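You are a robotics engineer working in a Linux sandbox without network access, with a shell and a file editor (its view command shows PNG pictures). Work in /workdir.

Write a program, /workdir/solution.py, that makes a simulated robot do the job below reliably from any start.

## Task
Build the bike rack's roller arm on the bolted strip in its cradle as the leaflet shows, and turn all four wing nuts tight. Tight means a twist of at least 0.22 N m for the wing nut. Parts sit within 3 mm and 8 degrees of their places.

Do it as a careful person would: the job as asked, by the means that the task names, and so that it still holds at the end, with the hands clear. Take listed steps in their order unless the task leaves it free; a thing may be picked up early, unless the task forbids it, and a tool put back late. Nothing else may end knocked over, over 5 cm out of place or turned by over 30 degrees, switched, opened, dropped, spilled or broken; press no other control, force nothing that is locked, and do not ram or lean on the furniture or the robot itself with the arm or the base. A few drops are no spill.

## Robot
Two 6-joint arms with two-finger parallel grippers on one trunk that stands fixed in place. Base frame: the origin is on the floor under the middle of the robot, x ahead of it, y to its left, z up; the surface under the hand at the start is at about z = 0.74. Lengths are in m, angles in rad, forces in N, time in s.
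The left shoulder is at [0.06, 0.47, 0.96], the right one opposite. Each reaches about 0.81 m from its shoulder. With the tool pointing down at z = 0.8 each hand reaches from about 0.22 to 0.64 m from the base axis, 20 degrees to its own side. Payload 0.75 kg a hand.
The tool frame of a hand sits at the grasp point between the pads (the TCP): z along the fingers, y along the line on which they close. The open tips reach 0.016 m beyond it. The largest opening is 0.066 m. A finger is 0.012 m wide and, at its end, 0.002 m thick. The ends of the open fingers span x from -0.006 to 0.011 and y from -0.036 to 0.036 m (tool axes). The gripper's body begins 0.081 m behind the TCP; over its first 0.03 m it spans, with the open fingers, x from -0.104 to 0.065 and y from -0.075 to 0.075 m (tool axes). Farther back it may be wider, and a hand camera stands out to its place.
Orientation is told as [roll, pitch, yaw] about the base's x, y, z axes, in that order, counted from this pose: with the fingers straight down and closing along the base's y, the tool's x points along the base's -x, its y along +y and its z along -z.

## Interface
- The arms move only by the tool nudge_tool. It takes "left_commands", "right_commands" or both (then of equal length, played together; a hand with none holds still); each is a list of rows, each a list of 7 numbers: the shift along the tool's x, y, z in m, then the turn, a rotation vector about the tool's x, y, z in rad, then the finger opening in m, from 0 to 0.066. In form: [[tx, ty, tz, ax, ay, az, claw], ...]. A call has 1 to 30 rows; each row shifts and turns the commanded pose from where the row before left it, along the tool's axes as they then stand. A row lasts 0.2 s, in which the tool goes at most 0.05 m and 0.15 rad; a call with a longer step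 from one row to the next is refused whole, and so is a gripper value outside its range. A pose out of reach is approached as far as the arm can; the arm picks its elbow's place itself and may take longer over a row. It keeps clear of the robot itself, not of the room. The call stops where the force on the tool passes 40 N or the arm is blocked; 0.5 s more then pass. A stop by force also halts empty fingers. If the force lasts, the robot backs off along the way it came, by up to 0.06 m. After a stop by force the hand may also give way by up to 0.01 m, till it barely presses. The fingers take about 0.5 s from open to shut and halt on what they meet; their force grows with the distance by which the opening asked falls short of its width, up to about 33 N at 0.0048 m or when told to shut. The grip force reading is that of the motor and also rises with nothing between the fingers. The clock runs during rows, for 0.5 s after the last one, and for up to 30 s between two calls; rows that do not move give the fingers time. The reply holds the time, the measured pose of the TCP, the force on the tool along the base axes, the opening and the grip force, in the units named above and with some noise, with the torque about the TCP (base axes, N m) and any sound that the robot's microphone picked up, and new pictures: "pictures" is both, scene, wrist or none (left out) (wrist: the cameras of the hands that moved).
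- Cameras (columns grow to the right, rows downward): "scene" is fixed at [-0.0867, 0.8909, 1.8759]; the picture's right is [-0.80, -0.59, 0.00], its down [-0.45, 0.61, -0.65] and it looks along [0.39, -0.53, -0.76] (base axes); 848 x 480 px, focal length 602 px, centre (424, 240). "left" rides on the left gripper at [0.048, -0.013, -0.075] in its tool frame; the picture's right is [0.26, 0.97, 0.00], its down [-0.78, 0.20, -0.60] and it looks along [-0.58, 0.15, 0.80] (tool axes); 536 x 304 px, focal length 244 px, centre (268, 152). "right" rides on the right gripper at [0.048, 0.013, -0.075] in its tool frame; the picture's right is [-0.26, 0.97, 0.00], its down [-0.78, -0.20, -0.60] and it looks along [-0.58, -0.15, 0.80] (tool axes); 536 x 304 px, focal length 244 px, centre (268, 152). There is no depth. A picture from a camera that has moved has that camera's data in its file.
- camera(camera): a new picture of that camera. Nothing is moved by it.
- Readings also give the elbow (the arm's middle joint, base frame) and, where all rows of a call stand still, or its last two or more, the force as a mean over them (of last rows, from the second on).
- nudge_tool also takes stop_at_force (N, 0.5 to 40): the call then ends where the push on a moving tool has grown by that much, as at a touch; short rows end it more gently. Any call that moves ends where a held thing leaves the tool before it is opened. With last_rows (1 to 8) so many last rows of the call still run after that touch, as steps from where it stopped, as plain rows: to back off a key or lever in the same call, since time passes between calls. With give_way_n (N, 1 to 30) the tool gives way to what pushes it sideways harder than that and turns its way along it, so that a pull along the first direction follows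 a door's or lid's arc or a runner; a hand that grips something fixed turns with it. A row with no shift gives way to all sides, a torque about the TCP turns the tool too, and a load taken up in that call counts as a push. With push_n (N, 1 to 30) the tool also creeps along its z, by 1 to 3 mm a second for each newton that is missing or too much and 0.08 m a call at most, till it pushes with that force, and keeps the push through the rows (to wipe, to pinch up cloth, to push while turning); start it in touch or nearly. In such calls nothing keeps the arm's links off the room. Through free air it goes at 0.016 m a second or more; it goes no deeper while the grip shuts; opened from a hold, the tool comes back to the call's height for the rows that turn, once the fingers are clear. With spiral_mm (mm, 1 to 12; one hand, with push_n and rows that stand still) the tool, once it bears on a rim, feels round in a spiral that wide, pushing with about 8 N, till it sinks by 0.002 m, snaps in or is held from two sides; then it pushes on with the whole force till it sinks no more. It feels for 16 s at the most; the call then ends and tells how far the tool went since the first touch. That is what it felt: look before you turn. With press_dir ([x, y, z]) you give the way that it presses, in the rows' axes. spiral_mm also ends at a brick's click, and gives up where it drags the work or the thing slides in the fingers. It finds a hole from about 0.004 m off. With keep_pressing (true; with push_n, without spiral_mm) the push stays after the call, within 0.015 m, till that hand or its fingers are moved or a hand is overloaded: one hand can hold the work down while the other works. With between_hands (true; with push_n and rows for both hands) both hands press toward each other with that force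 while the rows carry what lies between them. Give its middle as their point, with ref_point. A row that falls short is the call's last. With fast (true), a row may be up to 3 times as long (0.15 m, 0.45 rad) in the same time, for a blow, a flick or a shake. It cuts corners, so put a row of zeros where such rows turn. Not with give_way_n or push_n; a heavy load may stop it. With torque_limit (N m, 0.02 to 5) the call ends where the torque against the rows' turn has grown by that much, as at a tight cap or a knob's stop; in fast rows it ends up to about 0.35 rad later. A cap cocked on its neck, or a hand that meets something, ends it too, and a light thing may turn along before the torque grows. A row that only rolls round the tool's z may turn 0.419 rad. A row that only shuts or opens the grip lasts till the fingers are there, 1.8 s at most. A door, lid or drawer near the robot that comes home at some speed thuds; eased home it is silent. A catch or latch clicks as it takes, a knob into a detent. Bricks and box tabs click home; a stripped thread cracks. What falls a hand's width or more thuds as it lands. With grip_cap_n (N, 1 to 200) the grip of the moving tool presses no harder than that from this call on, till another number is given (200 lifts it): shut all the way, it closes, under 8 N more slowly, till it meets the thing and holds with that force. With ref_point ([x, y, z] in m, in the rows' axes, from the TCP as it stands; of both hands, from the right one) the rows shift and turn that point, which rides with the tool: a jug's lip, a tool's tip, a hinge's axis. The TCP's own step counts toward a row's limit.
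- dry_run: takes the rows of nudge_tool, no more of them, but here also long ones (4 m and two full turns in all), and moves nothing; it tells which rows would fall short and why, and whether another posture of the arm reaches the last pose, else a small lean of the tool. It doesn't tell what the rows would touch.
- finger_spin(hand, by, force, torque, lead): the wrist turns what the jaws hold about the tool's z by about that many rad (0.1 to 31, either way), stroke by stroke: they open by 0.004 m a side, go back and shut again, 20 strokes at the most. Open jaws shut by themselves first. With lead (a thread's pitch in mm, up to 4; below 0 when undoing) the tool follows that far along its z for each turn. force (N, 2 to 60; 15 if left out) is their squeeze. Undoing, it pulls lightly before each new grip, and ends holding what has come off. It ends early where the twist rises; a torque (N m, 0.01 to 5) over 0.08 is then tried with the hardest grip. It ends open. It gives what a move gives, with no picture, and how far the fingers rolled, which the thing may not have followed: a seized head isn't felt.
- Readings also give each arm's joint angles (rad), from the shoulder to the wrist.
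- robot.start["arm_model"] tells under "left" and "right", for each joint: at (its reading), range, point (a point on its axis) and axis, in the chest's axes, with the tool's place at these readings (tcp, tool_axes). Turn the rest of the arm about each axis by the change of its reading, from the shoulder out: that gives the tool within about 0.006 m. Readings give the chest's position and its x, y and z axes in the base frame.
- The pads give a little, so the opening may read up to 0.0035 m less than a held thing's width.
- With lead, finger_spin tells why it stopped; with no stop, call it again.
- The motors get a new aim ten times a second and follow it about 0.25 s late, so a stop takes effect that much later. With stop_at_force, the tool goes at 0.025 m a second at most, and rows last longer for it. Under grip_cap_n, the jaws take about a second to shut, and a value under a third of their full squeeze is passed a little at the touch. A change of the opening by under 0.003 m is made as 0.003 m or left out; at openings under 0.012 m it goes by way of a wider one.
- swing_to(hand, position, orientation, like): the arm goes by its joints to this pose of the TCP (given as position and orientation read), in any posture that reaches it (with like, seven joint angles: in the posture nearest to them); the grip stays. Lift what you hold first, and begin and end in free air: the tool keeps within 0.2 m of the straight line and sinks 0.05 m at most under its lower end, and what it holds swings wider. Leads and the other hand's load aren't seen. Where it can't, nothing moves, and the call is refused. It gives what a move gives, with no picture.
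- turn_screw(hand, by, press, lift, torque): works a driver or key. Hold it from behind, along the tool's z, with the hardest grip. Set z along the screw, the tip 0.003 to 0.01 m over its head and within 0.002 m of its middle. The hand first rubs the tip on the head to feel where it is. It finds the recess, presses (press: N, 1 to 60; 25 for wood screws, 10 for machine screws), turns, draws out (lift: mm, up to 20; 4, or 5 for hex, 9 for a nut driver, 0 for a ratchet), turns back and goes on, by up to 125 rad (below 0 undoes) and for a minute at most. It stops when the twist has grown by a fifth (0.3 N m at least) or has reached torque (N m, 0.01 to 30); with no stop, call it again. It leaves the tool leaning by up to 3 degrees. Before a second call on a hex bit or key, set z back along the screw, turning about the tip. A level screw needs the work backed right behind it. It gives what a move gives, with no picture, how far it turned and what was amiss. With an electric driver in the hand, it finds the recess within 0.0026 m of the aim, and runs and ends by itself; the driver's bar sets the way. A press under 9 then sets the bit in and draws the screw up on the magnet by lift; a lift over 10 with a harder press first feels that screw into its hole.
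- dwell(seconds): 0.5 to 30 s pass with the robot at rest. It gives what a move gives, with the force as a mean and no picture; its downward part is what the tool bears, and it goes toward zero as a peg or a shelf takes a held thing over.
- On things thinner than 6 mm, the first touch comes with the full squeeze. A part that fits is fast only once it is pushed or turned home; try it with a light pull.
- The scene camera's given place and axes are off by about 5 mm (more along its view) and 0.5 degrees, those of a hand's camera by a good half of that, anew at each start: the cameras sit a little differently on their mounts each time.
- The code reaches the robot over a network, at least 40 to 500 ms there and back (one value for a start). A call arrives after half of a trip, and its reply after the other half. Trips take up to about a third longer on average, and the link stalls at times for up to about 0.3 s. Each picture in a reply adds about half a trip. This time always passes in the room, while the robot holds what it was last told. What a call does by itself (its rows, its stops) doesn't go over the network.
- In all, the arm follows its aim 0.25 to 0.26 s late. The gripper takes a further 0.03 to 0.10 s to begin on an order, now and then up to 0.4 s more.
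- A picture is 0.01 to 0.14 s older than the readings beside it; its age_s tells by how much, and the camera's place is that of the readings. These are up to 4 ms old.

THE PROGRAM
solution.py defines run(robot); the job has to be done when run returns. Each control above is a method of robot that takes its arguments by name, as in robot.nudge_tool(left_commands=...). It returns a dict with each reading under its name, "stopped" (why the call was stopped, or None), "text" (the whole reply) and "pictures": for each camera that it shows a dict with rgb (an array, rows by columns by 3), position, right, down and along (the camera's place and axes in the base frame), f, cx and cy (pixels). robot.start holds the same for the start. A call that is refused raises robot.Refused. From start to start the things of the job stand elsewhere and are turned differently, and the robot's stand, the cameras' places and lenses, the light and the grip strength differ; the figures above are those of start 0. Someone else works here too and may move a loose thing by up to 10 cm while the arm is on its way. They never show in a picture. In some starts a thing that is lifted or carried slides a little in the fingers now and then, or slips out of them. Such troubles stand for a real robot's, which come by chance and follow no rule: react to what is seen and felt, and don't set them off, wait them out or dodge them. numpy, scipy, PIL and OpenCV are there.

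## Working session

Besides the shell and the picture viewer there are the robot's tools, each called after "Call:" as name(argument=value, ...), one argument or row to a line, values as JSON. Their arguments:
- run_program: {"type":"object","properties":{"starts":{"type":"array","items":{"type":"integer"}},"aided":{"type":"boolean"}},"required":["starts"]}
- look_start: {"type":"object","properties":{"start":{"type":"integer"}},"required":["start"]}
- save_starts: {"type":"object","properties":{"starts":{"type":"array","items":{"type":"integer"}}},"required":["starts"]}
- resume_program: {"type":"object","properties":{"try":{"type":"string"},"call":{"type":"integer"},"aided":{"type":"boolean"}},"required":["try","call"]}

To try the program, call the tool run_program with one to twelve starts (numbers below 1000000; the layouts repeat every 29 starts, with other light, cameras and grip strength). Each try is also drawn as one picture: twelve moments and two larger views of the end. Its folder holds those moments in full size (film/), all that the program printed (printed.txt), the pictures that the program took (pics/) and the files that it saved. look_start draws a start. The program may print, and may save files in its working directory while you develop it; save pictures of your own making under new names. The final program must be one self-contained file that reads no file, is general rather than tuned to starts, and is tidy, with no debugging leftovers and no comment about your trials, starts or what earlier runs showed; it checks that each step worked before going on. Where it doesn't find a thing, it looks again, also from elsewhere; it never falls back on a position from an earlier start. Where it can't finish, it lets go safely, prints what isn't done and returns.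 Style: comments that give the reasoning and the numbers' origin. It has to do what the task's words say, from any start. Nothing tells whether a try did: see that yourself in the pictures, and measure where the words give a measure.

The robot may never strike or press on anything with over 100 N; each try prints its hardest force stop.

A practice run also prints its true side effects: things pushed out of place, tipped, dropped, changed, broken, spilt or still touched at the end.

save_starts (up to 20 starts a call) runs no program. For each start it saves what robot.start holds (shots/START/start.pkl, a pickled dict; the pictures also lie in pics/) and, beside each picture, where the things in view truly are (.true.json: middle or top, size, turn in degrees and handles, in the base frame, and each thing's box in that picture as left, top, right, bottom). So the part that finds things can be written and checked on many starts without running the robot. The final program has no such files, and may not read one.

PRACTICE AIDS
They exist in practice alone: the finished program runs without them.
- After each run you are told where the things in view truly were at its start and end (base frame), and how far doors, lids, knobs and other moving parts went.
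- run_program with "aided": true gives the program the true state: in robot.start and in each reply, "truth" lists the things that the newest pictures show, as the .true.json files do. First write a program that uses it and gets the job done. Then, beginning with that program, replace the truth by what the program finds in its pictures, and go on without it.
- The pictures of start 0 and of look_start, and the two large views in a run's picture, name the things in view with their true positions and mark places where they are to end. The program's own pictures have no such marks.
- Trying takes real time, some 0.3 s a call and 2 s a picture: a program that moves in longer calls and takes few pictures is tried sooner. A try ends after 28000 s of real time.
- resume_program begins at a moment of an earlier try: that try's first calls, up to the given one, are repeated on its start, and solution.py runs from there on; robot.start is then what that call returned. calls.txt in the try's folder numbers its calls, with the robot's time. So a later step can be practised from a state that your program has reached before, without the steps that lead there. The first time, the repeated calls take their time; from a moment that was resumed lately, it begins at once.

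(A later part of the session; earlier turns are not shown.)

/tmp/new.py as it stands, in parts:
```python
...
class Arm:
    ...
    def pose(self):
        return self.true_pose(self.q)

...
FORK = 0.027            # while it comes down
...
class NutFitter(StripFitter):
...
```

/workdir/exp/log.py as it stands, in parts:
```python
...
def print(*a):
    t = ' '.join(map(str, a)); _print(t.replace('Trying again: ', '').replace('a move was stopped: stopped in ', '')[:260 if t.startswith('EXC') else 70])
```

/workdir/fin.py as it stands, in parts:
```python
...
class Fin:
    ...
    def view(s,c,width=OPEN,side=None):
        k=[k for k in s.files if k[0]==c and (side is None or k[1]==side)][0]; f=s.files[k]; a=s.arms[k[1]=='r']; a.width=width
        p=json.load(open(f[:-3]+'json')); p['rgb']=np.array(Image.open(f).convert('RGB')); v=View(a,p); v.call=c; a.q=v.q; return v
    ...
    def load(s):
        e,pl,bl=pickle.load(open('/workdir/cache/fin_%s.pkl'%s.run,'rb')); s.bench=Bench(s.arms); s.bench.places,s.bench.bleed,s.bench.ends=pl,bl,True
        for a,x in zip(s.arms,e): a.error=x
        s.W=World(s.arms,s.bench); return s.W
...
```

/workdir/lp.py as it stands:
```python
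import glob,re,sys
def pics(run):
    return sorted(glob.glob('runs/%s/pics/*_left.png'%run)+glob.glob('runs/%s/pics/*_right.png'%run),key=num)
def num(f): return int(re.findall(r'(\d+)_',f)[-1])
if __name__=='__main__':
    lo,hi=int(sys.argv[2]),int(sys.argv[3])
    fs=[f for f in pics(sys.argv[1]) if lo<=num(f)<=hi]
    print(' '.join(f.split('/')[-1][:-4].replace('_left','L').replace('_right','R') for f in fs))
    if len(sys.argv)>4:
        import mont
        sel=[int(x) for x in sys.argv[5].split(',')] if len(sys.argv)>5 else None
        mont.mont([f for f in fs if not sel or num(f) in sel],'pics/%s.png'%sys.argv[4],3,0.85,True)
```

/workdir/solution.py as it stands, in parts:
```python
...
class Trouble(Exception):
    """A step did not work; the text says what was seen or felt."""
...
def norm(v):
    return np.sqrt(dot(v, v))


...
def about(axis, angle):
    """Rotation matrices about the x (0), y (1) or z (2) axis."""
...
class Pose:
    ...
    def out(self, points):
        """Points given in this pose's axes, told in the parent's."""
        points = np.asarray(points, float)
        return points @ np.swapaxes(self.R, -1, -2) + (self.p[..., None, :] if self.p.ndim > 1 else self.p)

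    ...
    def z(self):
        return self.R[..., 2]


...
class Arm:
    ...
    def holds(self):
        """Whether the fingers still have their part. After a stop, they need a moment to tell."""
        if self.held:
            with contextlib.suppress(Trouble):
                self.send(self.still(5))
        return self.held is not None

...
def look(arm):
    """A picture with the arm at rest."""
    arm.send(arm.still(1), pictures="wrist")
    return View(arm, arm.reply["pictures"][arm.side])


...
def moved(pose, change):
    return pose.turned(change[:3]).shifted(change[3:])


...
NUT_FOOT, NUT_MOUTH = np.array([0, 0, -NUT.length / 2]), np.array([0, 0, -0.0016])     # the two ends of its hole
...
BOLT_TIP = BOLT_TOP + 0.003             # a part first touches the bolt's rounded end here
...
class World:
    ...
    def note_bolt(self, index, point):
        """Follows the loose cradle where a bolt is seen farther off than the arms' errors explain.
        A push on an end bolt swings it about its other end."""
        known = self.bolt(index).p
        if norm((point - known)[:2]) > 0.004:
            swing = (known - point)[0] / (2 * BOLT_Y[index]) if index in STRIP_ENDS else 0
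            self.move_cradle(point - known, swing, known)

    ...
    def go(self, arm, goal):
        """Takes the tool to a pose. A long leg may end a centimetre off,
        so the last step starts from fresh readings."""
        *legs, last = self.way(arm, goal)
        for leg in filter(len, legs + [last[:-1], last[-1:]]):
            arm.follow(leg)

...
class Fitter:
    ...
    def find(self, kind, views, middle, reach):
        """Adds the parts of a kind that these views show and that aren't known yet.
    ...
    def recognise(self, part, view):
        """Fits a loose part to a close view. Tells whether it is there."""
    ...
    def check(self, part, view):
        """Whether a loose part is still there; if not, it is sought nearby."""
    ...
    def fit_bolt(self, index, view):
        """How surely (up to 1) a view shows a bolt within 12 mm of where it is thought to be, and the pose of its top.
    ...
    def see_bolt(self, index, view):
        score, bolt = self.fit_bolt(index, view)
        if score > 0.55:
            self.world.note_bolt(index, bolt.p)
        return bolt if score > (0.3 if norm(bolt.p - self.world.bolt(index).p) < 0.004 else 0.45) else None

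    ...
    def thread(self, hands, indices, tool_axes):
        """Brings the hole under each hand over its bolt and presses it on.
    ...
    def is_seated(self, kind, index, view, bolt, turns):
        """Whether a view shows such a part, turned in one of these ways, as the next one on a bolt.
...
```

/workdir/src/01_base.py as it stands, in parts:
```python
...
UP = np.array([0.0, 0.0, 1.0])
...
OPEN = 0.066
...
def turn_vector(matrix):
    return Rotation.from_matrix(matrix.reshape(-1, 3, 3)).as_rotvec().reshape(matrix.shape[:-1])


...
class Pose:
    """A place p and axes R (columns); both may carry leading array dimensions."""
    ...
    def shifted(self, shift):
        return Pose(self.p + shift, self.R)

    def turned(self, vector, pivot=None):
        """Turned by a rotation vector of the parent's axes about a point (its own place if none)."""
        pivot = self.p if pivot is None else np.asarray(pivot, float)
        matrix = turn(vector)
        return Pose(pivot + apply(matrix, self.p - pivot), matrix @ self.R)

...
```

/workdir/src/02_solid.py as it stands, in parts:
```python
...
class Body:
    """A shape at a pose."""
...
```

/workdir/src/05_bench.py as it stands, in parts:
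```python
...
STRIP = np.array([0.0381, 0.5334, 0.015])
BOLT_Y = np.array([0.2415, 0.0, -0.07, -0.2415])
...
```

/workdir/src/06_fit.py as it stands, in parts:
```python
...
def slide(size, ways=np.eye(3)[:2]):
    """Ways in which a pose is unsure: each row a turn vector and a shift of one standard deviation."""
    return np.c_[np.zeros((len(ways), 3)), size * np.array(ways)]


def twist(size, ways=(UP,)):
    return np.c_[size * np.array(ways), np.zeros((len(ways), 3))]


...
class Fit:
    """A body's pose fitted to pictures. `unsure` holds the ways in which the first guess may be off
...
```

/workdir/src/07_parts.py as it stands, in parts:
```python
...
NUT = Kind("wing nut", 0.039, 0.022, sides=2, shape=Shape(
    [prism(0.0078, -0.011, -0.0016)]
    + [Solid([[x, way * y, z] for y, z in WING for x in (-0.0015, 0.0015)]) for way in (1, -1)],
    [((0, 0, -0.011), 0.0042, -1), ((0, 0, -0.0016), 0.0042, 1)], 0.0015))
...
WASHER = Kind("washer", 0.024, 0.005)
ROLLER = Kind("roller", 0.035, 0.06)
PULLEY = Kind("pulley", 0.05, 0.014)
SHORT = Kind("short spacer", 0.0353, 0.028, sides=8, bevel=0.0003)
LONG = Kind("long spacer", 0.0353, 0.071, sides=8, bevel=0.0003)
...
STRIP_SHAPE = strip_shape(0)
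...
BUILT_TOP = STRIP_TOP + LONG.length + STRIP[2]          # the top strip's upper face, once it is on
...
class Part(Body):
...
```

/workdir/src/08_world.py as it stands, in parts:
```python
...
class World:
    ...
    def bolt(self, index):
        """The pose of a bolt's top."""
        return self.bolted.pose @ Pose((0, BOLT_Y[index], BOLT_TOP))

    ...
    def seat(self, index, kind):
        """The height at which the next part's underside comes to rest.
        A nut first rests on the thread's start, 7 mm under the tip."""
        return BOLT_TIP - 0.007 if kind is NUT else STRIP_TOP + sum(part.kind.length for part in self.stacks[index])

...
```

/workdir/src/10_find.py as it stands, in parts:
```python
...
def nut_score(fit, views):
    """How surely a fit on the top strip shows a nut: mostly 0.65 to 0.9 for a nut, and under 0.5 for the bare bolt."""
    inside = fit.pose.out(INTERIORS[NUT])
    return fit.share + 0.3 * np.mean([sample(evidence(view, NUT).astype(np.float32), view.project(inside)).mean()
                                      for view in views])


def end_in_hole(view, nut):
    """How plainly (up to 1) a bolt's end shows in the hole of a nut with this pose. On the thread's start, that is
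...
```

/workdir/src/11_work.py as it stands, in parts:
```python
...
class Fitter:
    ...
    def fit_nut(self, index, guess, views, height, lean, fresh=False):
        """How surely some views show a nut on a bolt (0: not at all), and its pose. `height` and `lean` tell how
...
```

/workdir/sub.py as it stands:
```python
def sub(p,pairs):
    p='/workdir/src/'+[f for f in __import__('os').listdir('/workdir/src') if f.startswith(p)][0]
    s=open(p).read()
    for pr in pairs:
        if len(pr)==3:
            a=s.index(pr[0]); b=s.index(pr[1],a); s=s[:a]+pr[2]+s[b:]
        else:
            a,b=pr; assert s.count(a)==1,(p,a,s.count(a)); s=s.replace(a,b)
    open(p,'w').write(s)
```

View /workdir/runs/048_start170/film.png

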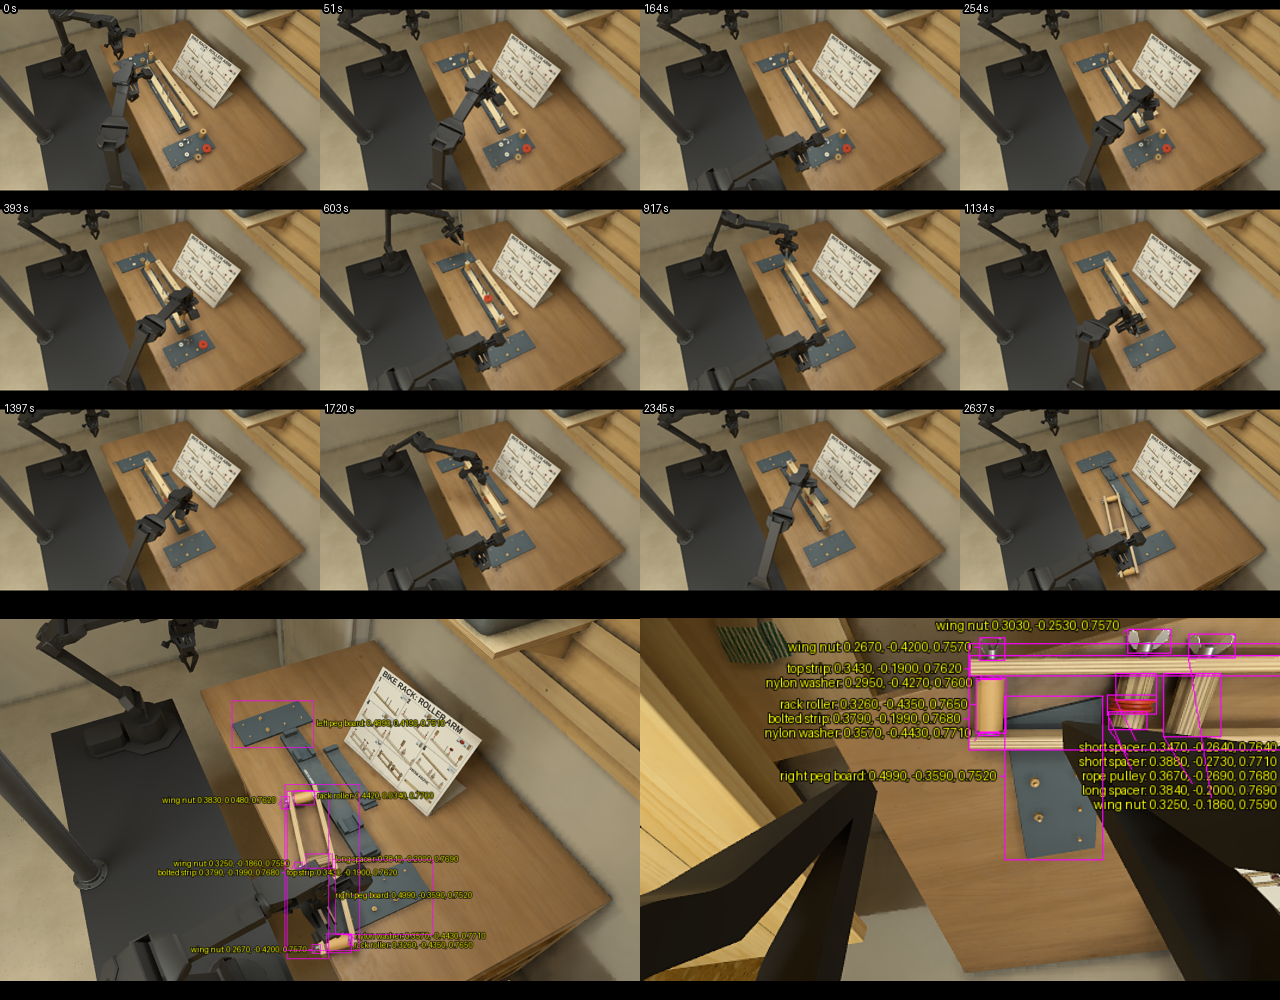

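View /workdir/runs/048_start160/film.png

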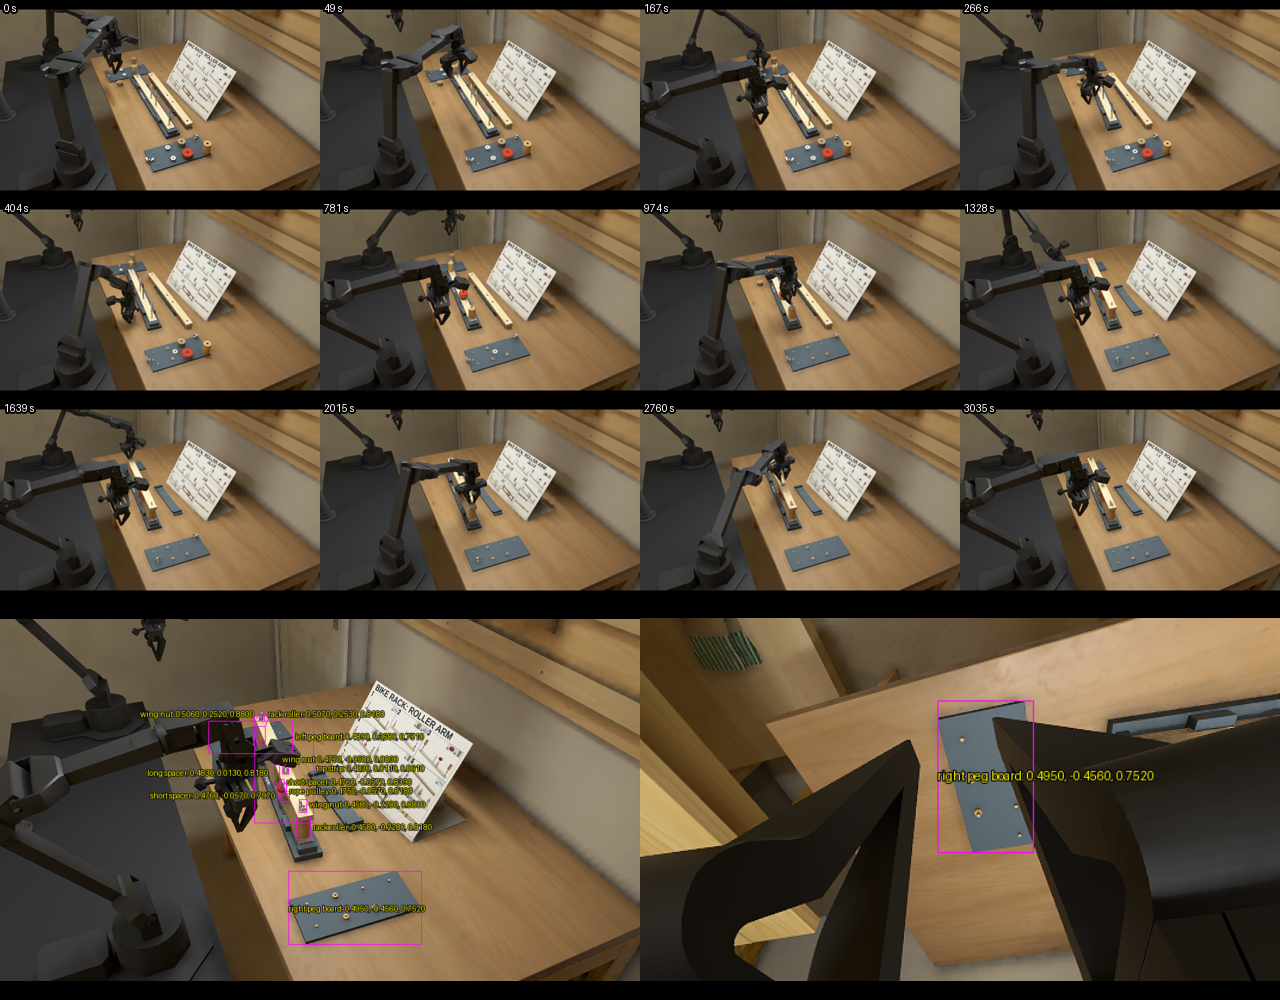

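```bash
cd /workdir; python3 lp.py 048_start170 1330 1530; echo; python3 lp.py 048_start160 90 620; sed -n '1395,1522p' runs/048_start170/calls.txt | awk '{printf "%s:%s ",$1,$2}'
```

```text
1336R 1338R 1345R 1348R 1355R 1357R 1361R 1364R 1367R 1370R 1373R 1376R 1382R 1392R 1394R 1410R 1413R 1417R 1420R 1425L 1428L 1431L 1434L 1437L 1440L 1443L 1446L 1449L 1452L 1455L 1458L 1461L 1464L 1468L 1471L 1474L 1477L 1480L 1485L 1491L 1495L 1498L 1501L 1504L 1508L 1520L 1522L 1525L

103L 107L 112L 123L 130R 143R 147R 152R 154R 163R 166R 169R 173R 177R 190R 193R 195R 204R 213R 219L 222L 225L 230R 234R 237R 241R 245R 248R 251R 254R 257R 263R 277R 281R 284R 295R 301R 313R 317R 320R 331R 337L 342L 345L 348L 351L 358L 370L 375L 378L 390L 396R 407R 412R 415R 426R 434R 445R 449R 452R 458R 465L 468L 471L 474L 477L 483L 495L 500L 504L 510L 515L 518L 521L 524L 527L 530L 533L 536L 539L 543L 546L 549L 552L 555L 558L 561L 564L 567L 570L 573L 576L 579L 583L 586L 589L 594R 597R 600R 603R 606R 610R 613R 616R 619R
1395:2409.9 1396:2411.4 1397:2412.4 1398:2413.3 1399:2414.6 1400:2415.5 1401:2416.4 1402:2418.0 1403:2418.9 1404:2419.8 1405:2421.1 1406:2422.1 1407:2423.0 1408:2424.3 1409:2425.4 1410:2426.3 1411:2427.4 1412:2428.6 1413:2429.8 1414:2430.8 1415:2431.7 1416:2452.2 1417:2453.4 1418:2456.8 1419:2458.3 1420:2459.3 1421:2460.4 1422:2468.7 1423:2469.6 1424:2470.6 1425:2472.2 1426:2473.1 1427:2474.0 1428:2476.7 1429:2477.6 1430:2478.5 1431:2482.6 1432:2483.5 1433:2484.4 1434:2490.6 1435:2493.8 1436:2494.8 1437:2495.7 1438:2499.7 1439:2501.2 1440:2502.3 1441:2503.3 1442:2504.3 1443:2505.9 1444:2507.2 1445:2508.4 1446:2509.4 1447:2511.5 1448:2512.5 1449:2513.4 1450:2514.9 1451:2515.8 1452:2517.3 1453:2518.2 1454:2519.1 1455:2521.5 1456:2522.7 1457:2523.7 1458:2524.8 1459:2527.0 1460:2528.1 1461:2529.2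 1462:2530.2 1463:2533.1 1464:2534.0 1465:2535.0 1466:2536.3 1467:2537.4 1468:2538.4 1469:2541.0 1470:2542.0 1471:2542.9 1472:2546.9 1473:2547.8 1474:2548.8 1475:2561.1 1476:2562.1 1477:2563.0 1478:2565.8 1479:2566.7 1480:2567.8 1481:2570.4 1482:2571.3 1483:2572.2 1484:2575.2 1485:2576.2 1486:2578.3 1487:2579.3 1488:2580.2 1489:2582.9 1490:2583.8 1491:2584.9 1492:2587.6 1493:2588.7 1494:2589.6 1495:2592.6 1496:2593.5 1497:2596.9 1498:2597.8 1499:2599.8 1500:2600.7 1501:2601.6 1502:2604.4 1503:2605.5 1504:2606.4 1505:2609.0 1506:2610.1 1507:2611.0 1508:2614.1 1509:2615.1 1510:2617.2 1511:2618.1 1512:2619.0 1513:2621.7 1514:2622.7 1515:2623.6 1516:2626.3 1517:2627.2 1518:2628.1 1519:2631.1 1520:2632.4 1521:2635.6 1522:2636.5 
```

```bash
cd /workdir && sed -n '/def hiding/,/def nut_depth/p' src/11_work.py; cat mont.py
```

```text
    def hiding(self, view):
        """What may stand between the camera and a bolt."""
        held = view.arm.held
        return sum(self.world.stacks, []) + ([Body(held.shape, view.tool @ held.pose)] if held else [])

    def fit_site(self, index, view, guess, size):
        """Fits a bolt and the strip round it to a view, close to a guess."""
        unsure = [slide(size), slide(size, [UP]), twist(6 * size, np.eye(3)[:2]), twist(10 * size)]
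        return Fit(Body(BOLT_SITES[self.world.strip_on][index], guess), [view], unsure, self.hiding(view))

    def fit_bolt(self, index, view):
        """How surely (up to 1) a view shows a bolt within 12 mm of where it is thought to be, and the pose of its top.
        The strip's long edges fit anywhere along it, so the bolt's end is sought first, on its own."""
        guess = self.world.bolt(index)

        def fit_end(pose, size):
            fit = Fit(Body(BOLT_ENDS[self.world.strip_on], pose), [view],
                      [slide(size), slide(0.3 * size, [UP])], self.hiding(view), 200, 2)
            # The thread and the holes have edges too, but the flat end is of a more even shade.
            uneven = ramp(sample(view.light, view.project(fit.pose.out(BOLT_FACE))).std(), 0.04, 0.3)
            return fit.share * min(fit.count / 45, 1) * (1 - 0.35 * uneven), fit.pose

        steps = np.linspace(-0.012, 0.012, 7)
        ends = sorted((fit_end(guess.shifted([x, y, 0]), 0.0017) for x in steps for y in steps),
                      key=lambda end: -end[0])
        sites = [self.fit_site(index, view, Pose((*pose.p[:2], guess.p[2]), guess.R), 0.0012)
                 for pose in [guess] + [end[1] for end in ends[:4]]]
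        scores = np.array([0.7 * fit_end(site.pose, 0.0002)[0] + 0.3 * site.share for site in sites])
        # The arm's errors explain 2 mm; a place farther off needs better proof.
        best = np.argmax(scores - 0.15 * ramp(norm([site.pose.p - guess.p for site in sites]), 0.002, 0.005))
        dbg("bolt", index, score=scores[best], share=sites[best].share, count=sites[best].count, was=guess, now=sites[best].pose)
        return scores[best], sites[best].pose

    def see_bolt(self, index, view):
        score, bolt = self.fit_bolt(index, view)
        if score > 0.55:
            self.world.note_bolt(index, bolt.p)
        return bolt if score > (0.3 if norm(bolt.p - self.world.bolt(index).p) < 0.004 else 0.45) else None

    def bolt_in_sight(self, arm, tool, index):
        """How well the upper end of a bolt shows from a tool pose, past the fingers and what they hold.
        Its tip counts most."""
        camera = tool @ arm.true_mount()
        ring = self.world.bolt(index).p + 0.008 * heading(np.arange(6) * np.pi / 3)
        points = np.vstack([ring - depth * UP for depth in (0, 0, 0.003, 0.007, 0.013, 0.02)])
        local = camera.into(points)
        seen = (np.abs(local[:, :2]) < local[:, 2:] * [1.0, 0.58]).all(1)
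        for body in (Body(arm.held.shape, tool @ arm.held.pose), Body(fingers_shape(round(arm.width, 3)), tool)):
            seen &= ~body.hides(camera.p, points)
        return seen.mean() - norm(local[0])

    def glimpse_bolt(self, hands, tools, which, index, used):
        """Right over a bolt, the part hides its end. So the hands step aside from these poses,
        for one of them to see it. `used` keeps a cost for each side, so that every look is from another."""
        world, arm = self.world, hands.arms[which]
        carried = [world.top_strip] * (len(tools) > 1)
        score = np.array([self.bolt_in_sight(arm, tools[which].shifted(side), index) for side in SIDES])
        score -= 2 * norm(SIDES) + used
        for holder, tool in zip(hands.arms, tools):
            aside = tool.shifted(SIDES - 0.002 * UP)
            gap = world.clearance(holder, aside, holder.width, holder.held, carried)
            score[(holder.room(aside) < -0.03) | (gap < 0.005)] -= 10
        side = SIDES[score.argmax()]
        used += 0.25 * (norm(SIDES - side) < 0.02)
        if carried:
            hands.line([tool.shifted(side) for tool in tools], 0.015)
        else:
            world.go(arm, tools[0].shifted(side))
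        return self.see_bolt(index, self.see_held(arm))

    @staticmethod
    def nut_depth(view, depth, aside, first):
import sys
from PIL import Image, ImageDraw
def mont(files,out,cols=2,scale=1.0,rot=False,crop=None):
    ims=[Image.open(f).convert('RGB') for f in files]
    if crop: ims=[i.crop(crop) for i in ims]
    if rot: ims=[i.rotate(180) for i in ims]
    ims=[i.resize((int(i.width*scale),int(i.height*scale)),Image.BICUBIC) for i in ims]
    w=max(i.width for i in ims);h=max(i.height for i in ims)
    M=Image.new('RGB',(w*cols,h*((len(ims)+cols-1)//cols)))
    for k,(i,f) in enumerate(zip(ims,files)):
        ImageDraw.Draw(i).text((2,2),f.split('/')[-1],fill=(0,255,0))
        M.paste(i,((k%cols)*w,(k//cols)*h))
    M.save(out)
if __name__=='__main__':
    import argparse
    a=argparse.ArgumentParser();a.add_argument('files',nargs='+');a.add_argument('-c',type=int,default=2);a.add_argument('-s',type=float,default=1);a.add_argument('-r',action='store_true');a.add_argument('-o',default='pics/v.png');a.add_argument('--crop',type=int,nargs=4)
    a=a.parse_args();mont(a.files,a.o,a.c,a.s,a.r,a.crop)
```

```bash
cd /workdir && python3 lp.py 048_start170 1330 1530 a 1345,1348,1355,1357,1361,1364,1367,1370,1373,1376,1382,1392,1394,1410,1413,1417,1420,1425 >/dev/null; python3 lp.py 048_start160 90 620 b 190,193,195,204,213,219,222,225,230,234,237,241,245,248,251 > /dev/null; sed -n '1335,1396p' runs/048_start170/calls.txt | awk '{printf "%s:%s ",$1,$2}'
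```

```text
1335:2328.5 1336:2329.6 1337:2330.7 1338:2331.6 1339:2337.4 1340:2338.3 1341:2339.2 1342:2340.5 1343:2341.5 1344:2342.4 1345:2345.1 1346:2346.0 1347:2346.9 1348:2351.2 1349:2352.2 1350:2353.1 1351:2360.2 1352:2361.2 1353:2362.9 1354:2363.8 1355:2364.7 1356:2365.9 1357:2366.9 1358:2367.9 1359:2369.4 1360:2370.3 1361:2371.3 1362:2372.6 1363:2373.5 1364:2374.4 1365:2376.1 1366:2377.1 1367:2378.0 1368:2379.3 1369:2380.2 1370:2381.2 1371:2382.8 1372:2383.7 1373:2384.6 1374:2385.9 1375:2386.8 1376:2387.8 1377:2390.4 1378:2391.4 1379:2392.4 1380:2393.6 1381:2394.6 1382:2395.5 1383:2396.9 1384:2397.8 1385:2398.8 1386:2400.1 1387:2401.1 1388:2402.1 1389:2403.7 1390:2404.7 1391:2405.6 1392:2406.9 1393:2407.9 1394:2408.8 1395:2409.9 1396:2411.4 
```

View /workdir/pics/a.png

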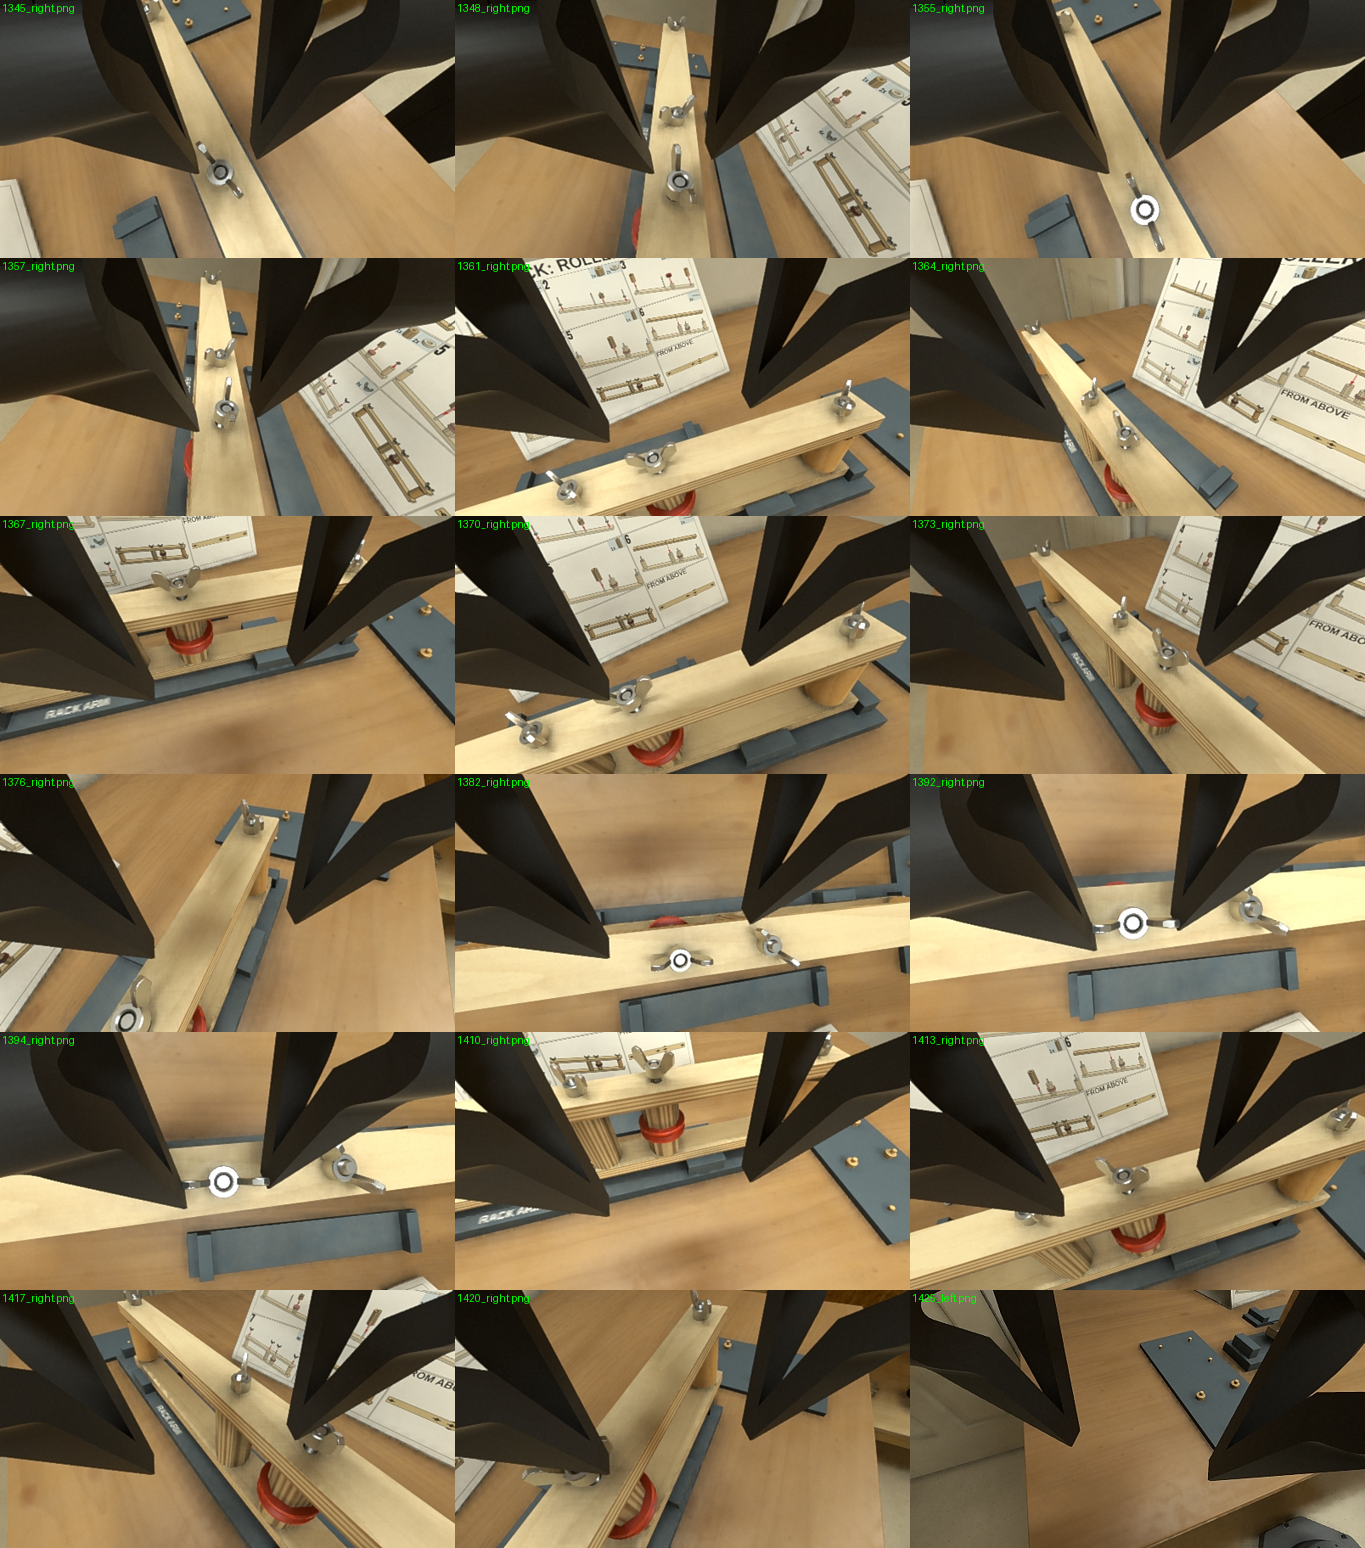

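View /workdir/pics/b.png

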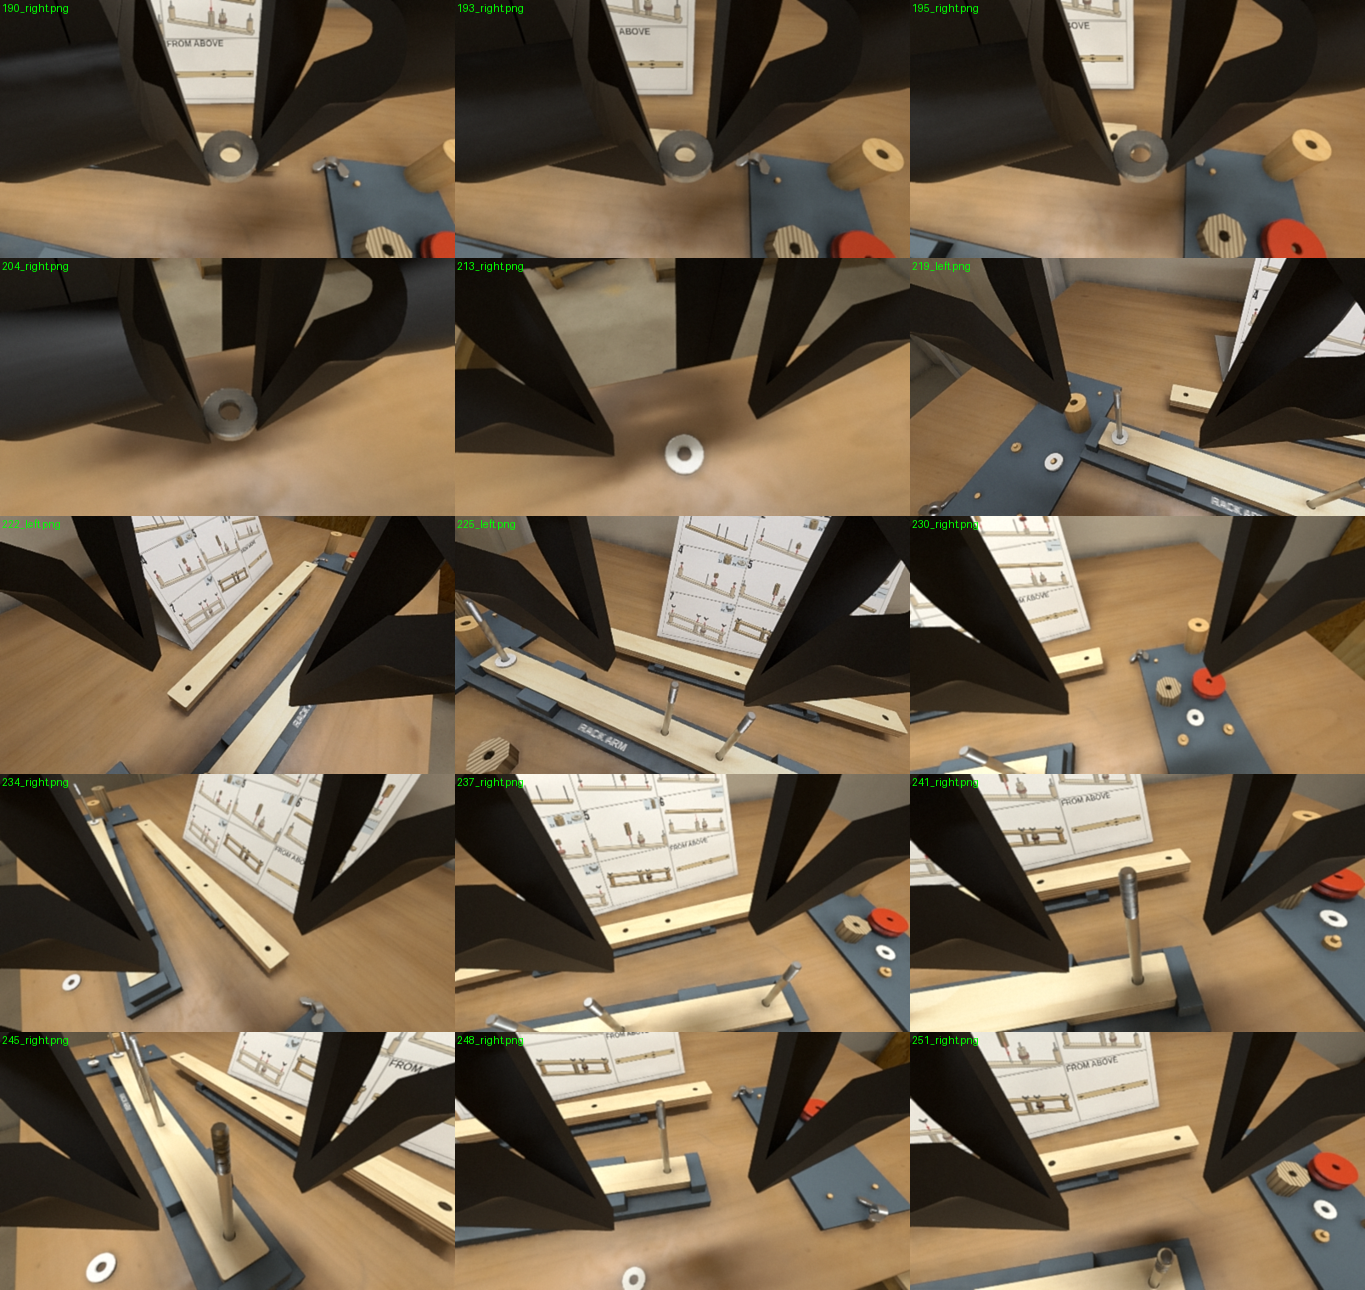

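Call:
save_starts(
  starts=[160,170],
)

```text
shots/160: start.pkl, pics/000_scene.true.json, pics/000_right.true.json, pics/000_left.true.json
shots/170: start.pkl, pics/000_scene.true.json, pics/000_right.true.json, pics/000_left.true.json
```

```bash
cd /workdir && python3 lp.py 048_start160 90 620 b 130,143,147,152,154,163,166,169,173,177,190 > /dev/null; sed -n '128,192p' runs/048_start160/calls.txt | awk '{printf "%s:%s ",$1,$2}'; echo; python3 lp.py 048_start170 1230 1350 a | tr ' ' '\n' | tail -32 | tr '\n' ' '; python3 fin.py 048_start170 | tail -7
```

```text
128:239.1 129:240.9 130:241.9 131:245.5 132:246.6 133:247.7 134:252.7 135:253.6 136:254.4 137:255.8 138:256.8 139:257.6 140:260.2 141:261.0 142:262.1 143:266.1 144:267.0 145:267.8 146:271.2 147:273.8 148:274.6 149:275.5 150:277.0 151:278.5 152:279.7 153:280.5 154:281.4 155:282.4 156:283.7 157:284.8 158:286.6 159:288.4 160:289.2 161:290.1 162:291.4 163:292.2 164:293.1 165:294.4 166:295.3 167:297.4 168:298.5 169:299.4 170:300.4 171:305.4 172:307.3 173:308.3 174:309.2 175:310.4 176:311.2 177:312.1 178:313.3 179:314.8 180:316.3 181:317.4 182:318.2 183:323.8 184:324.7 185:326.9 186:327.8 187:328.6 188:331.2 189:332.0 190:332.9 191:335.4 192:336.3 
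1238R 1247R 1254R 1273R 1276R 1280R 1283R 1288R 1300R 1304R 1307R 1312R 1318R 1320R 1327R 1329R 1336R 1338R 1345R 1348R 0.9851503078594712 True [ 0.5214  0.0305 -0.      0.6303  0.0687  0.0245  0.4933  0.418   0.0349  0.4959 -0.3595 -0.001 ]
left [ 0.3 -0.2  0.3 -0.3 -0.3  0.5  0.   0.   0.4 -0.1 -0.   0.8 -0.2  0.7 -0.2  0.6 -0.3  0.9  0.5]
right [-0.5 -0.2  0.1  0.6 -0.1  0.2 -0.  -0.   0.5 -0.1  0.  -0.8 -0.3 -0.1  0.6 -1.   0.6 -1.1  1.3]
cnt left [(1020, 0.97), (827, 0.99), (1169, 0.99)]
cnt right [(990, 0.97), (827, 0.98), (807, 0.99)]
NEAR 0.983757444504602 0.9806763285024155 207
NEAR 0.9818381948266374 0.9926739926739927 273
```

View /workdir/pics/b.png

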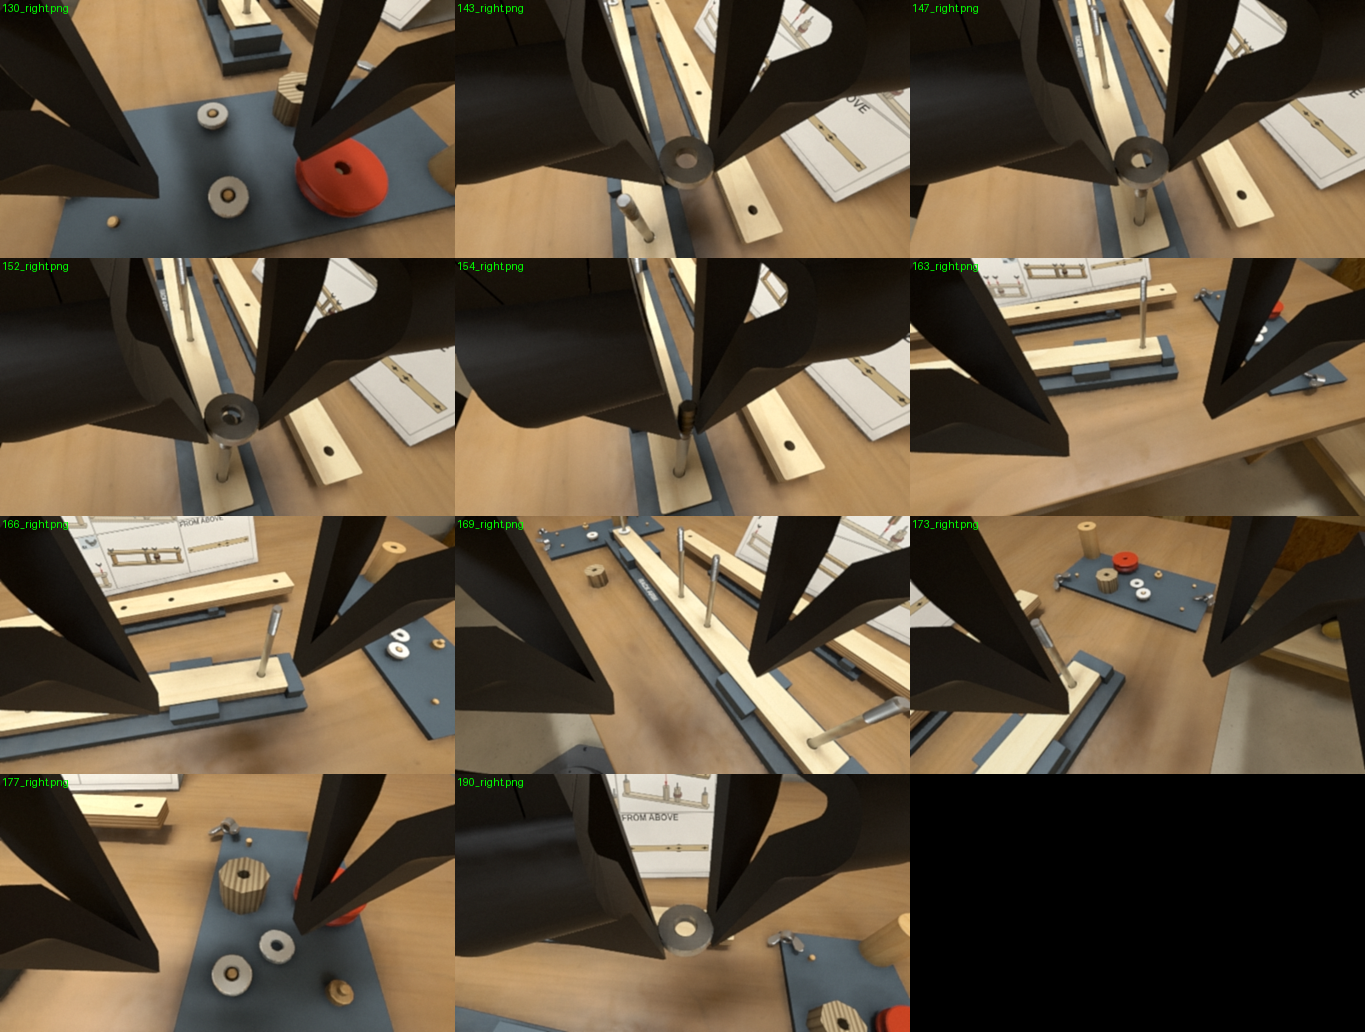

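```bash
cd /workdir && cat > t133.py <<'E'
from fin import *
import off
F=Fin('048_start170'); W=F.load(); W.top_strip.pose=W.bolted.pose.shifted((BUILT_TOP-STRIP[2]/2)*UP); W.strip_on=True
for i,k in ((0,[WASHER,ROLLER,WASHER]),(3,[WASHER,ROLLER,WASHER]),(1,[LONG]),(2,[SHORT,PULLEY,SHORT])):
    for kind in k: W.stacks[i].append(Part(kind,Pose((*W.bolt(i).p[:2],W.seat(i,kind)+kind.length/2))))
Ft=NutFitter(W); print('bolt',W.bolt(2).p); ims=[]
for cs in ((1345,1348),(1355,1357),(1361,1364),(1367,1370,1373,1376),(1382,),(1410,1413,1417)):
    V=[F.view(c,FORK if c<1360 else OPEN) for c in cs]
    best=None
    for dx in (-0.02,-0.01,0,0.01,0.02):
      for dz in (0,0.008):
        f=Fit(Body(STRIP_SHAPE,W.top_strip.pose.shifted([dx,0,dz])),V,[slide(0.004,np.eye(3)[[0,2]]),twist(0.04)],[])
        if best is None or f.share>best.share: best=f
    g=best.pose@Pose((0,BOLT_Y[2],0))
    print(cs,'strip share',round(best.share,2),'off at bolt2',g.p-(W.top_strip.pose@Pose((0,BOLT_Y[2],0))).p,'rot',turn_vector(best.pose.R@W.top_strip.pose.R.T))
    guess=Pose((*W.bolt(2).p[:2],W.seat(2,NUT)+NUT.length/2))
    fits=[Fit(Part(NUT,guess.shifted([g.p[0]-guess.p[0],dy,0]).turned(y*UP)),V,[slide(0.003),twist(0.2),twist(0.1,np.eye(3)[:2])],[W.bolted]) for y in np.arange(9)*np.pi/9 for dy in (-0.01,0,0.01)]
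    f=max(fits,key=lambda f:f.share); print('   nut',round(f.share,2),round(nut_score(f,V),2),f.pose.p-guess.p,f.pose.z,'hole',[end_in_hole(v,f.pose) for v in V])
    print('   fit_nut',Ft.fit_nut(2,guess,V[:1],0.002,0.1,fresh=True)[0]); W=F.load(); W.top_strip.pose=W.bolted.pose.shifted((BUILT_TOP-STRIP[2]/2)*UP); W.strip_on=True; Ft=NutFitter(W)
E
timeout 200 python3 t133.py; grep -n "^EMPTY\|^NUT\b\|^NUT_\|^WASHER" src/*.py
```

```text
bolt [ 0.5214 -0.0395  0.88  ]
(1345, 1348) strip share 0.73 off at bolt2 [-0.0004  0.     -0.0009] rot [0.     0.     0.0002]
   nut 0.56 0.79 [ 0.0004 -0.0006  0.    ] [0.0035 0.0322 0.9995] hole [np.float64(0.9424842385684743), np.float64(1.0)]
   fit_nut 0.9061571598316974
(1355, 1357) strip share 0.61 off at bolt2 [ 0.0043  0.     -0.0013] rot [0.     0.     0.0061]
   nut 0.28 0.39 [0.0015 0.0111 0.    ] [-0.0711 -0.1522  0.9858] hole [np.float64(0.5620189465974507), np.float64(0.0)]
   fit_nut 0
(1361, 1364) strip share 0.57 off at bolt2 [ 0.0056  0.     -0.0033] rot [0.    0.    0.008]
   nut 0.32 0.47 [0.0061 0.0099 0.    ] [-0.0467  0.1297  0.9905] hole [np.float64(0.30477080345153806), np.float64(0.0)]
   fit_nut 0
(1367, 1370, 1373, 1376) strip share 0.53 off at bolt2 [ 0.0048  0.     -0.0013] rot [0.     0.     0.0065]
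   nut 0.27 0.37 [0.0049 0.0108 0.    ] [-0.0126 -0.0212  0.9997] hole [None, np.float64(0.16021746680850074), np.float64(0.05904262264569601), np.float64(0.41187171936035155)]
   fit_nut 0
(1382,) strip share 0.75 off at bolt2 [ 0.0076  0.     -0.0117] rot [0.     0.     0.0039]
   nut 0.36 0.53 [0.009  0.0106 0.    ] [-0.1737 -0.0555  0.9832] hole [np.float64(0.22982996986025855)]
   fit_nut 0
(1410, 1413, 1417) strip share 0.46 off at bolt2 [0.0104 0.     0.0099] rot [0.     0.     0.0204]
   nut 0.19 0.29 [ 0.0129 -0.014   0.    ] [-0.0127 -0.0348  0.9993] hole [None, np.float64(0.0), np.float64(0.03161794489080256)]
   fit_nut 0
src/01_base.py:23:EMPTY = 0.0008                              # shut fingers read less than this with nothing between them
src/07_parts.py:18:NUT = Kind("wing nut", 0.039, 0.022, sides=2, shape=Shape(
src/07_parts.py:22:NUT_FOOT, NUT_MOUTH = np.array([0, 0, -NUT.length / 2]), np.array([0, 0, -0.0016])     # the two ends of its hole
src/07_parts.py:23:WASHER = Kind("washer", 0.024, 0.005)
src/13_nuts.py:15:NUT_ORDER = (0, 3, 1, 2)    # the ends first, so that the strip is held level
```

```bash
cd /workdir && cp solution.py bak/solution_048.py && python3 - <<'E'
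from sub import sub
sub('11',[("""        world.go(arm, approach)
        if not self.check(part, look(arm)):
            return None
        tool = part.pose @ move.grasp
""","""        world.go(arm, approach)
        view = look(arm)
        if not self.check(part, view):
            return None
        self.make_sure_loose(part, view)
        tool = part.pose @ move.grasp
"""),("""    def come_near(self, move):
""","""    def make_sure_loose(self, part, view):
        \"\"\"A nut with a bolt's end in its hole only seems loose because the cradle has moved.
        A grasp on it would drag the whole work along.\"\"\"
        world, pose = self.world, part.pose
        if part.kind is NUT and pose.p[2] > BUILT_TOP and pose.z[2] > 0.9 and (end_in_hole(view, pose) or 0) > 0.5:
            world.loose.remove(part)
            world.note_bolt(min(range(4), key=lambda index: norm(world.bolt(index).p - pose.p)), pose.p)
            raise Trouble("a wing nut that seemed loose is on a bolt")

    def come_near(self, move):
"""),("""        # A nut that spins out from between the pads as it is pressed has taken the thread.
        # Fingers that have closed on its hub or on a wing would lift the whole work by it.
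        if at_bolt and kind is NUT and arm.holds() and arm.width < 0.03:
            if (arm.pose @ arm.held.pose).out(NUT_FOOT)[2] < BOLT_TIP:
                arm.held = None
""","""        # A part may spring out from between the pads as it is pressed. The fingers then close on the bolt,
        # or on a nut that has taken the thread, and would drag the whole work along.
        if at_bolt and arm.holds() and arm.width < kind.width - 0.009:
            if (arm.pose @ arm.held.pose).p[2] - kind.length / 2 < BOLT_TIP:
                arm.held = None
""")])
E
cat > t134.py <<'E'
from fin import *
import off
F=Fin('048_start170'); W=F.load(); W.top_strip.pose=W.bolted.pose.shifted((BUILT_TOP-STRIP[2]/2)*UP); W.strip_on=True
for i,k in ((0,[WASHER,ROLLER,WASHER]),(3,[WASHER,ROLLER,WASHER]),(1,[LONG]),(2,[SHORT,PULLEY,SHORT])):
    for kind in k: W.stacks[i].append(Part(kind,Pose((*W.bolt(i).p[:2],W.seat(i,kind)+kind.length/2))))
for i in (0,1,3): W.stacks[i].append(Part(NUT,Pose((*W.bolt(i).p[:2],0.88))))
Ft=NutFitter(W); print('bolt',W.bolt(2).p)
V=[F.view(c) for c in (1361,1364,1367,1370,1373,1376)]
print('see_bolt',[Ft.fit_bolt(2,v)[0] for v in V[:2]])
Ft.find(NUT,V,W.bolt(2).p,(.15,.15)); print([(q.score,q.pose.p,q.pose.z) for q in W.loose])
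q=W.loose[0]; v=F.view(1382); print(Ft.recognise(q,v),q.pose.p,q.pose.z,'hole',end_in_hole(v,q.pose))
try: Ft.make_sure_loose(q,v)
except Trouble as t: print(t)
print('bolt',W.bolt(2).p)
turns=about(2,np.arange(0,np.pi,0.3))
for v in V[:2]:
    b=Ft.see_bolt(2,v); ok=Ft.is_seated(NUT,2,v,b or W.bolt(2),turns); print(v.call,b and b.p,ok, ok and W.stacks[2].pop().pose.p)
E
timeout 250 python3 t134.py
```

```text
bolt [ 0.5214 -0.0395  0.88  ]
see_bolt [np.float64(0.3484177149604574), np.float64(0.3454730977644117)]
[(np.float64(0.33952730059850755), array([ 0.5916, -0.0071,  0.7491]), array([ 0.9641, -0.2364,  0.121 ]))]
False [ 0.5916 -0.0071  0.7491] [ 0.9641 -0.2364  0.121 ] hole None
bolt [ 0.5214 -0.0395  0.88  ]
1361 None False False
1364 None False False
```

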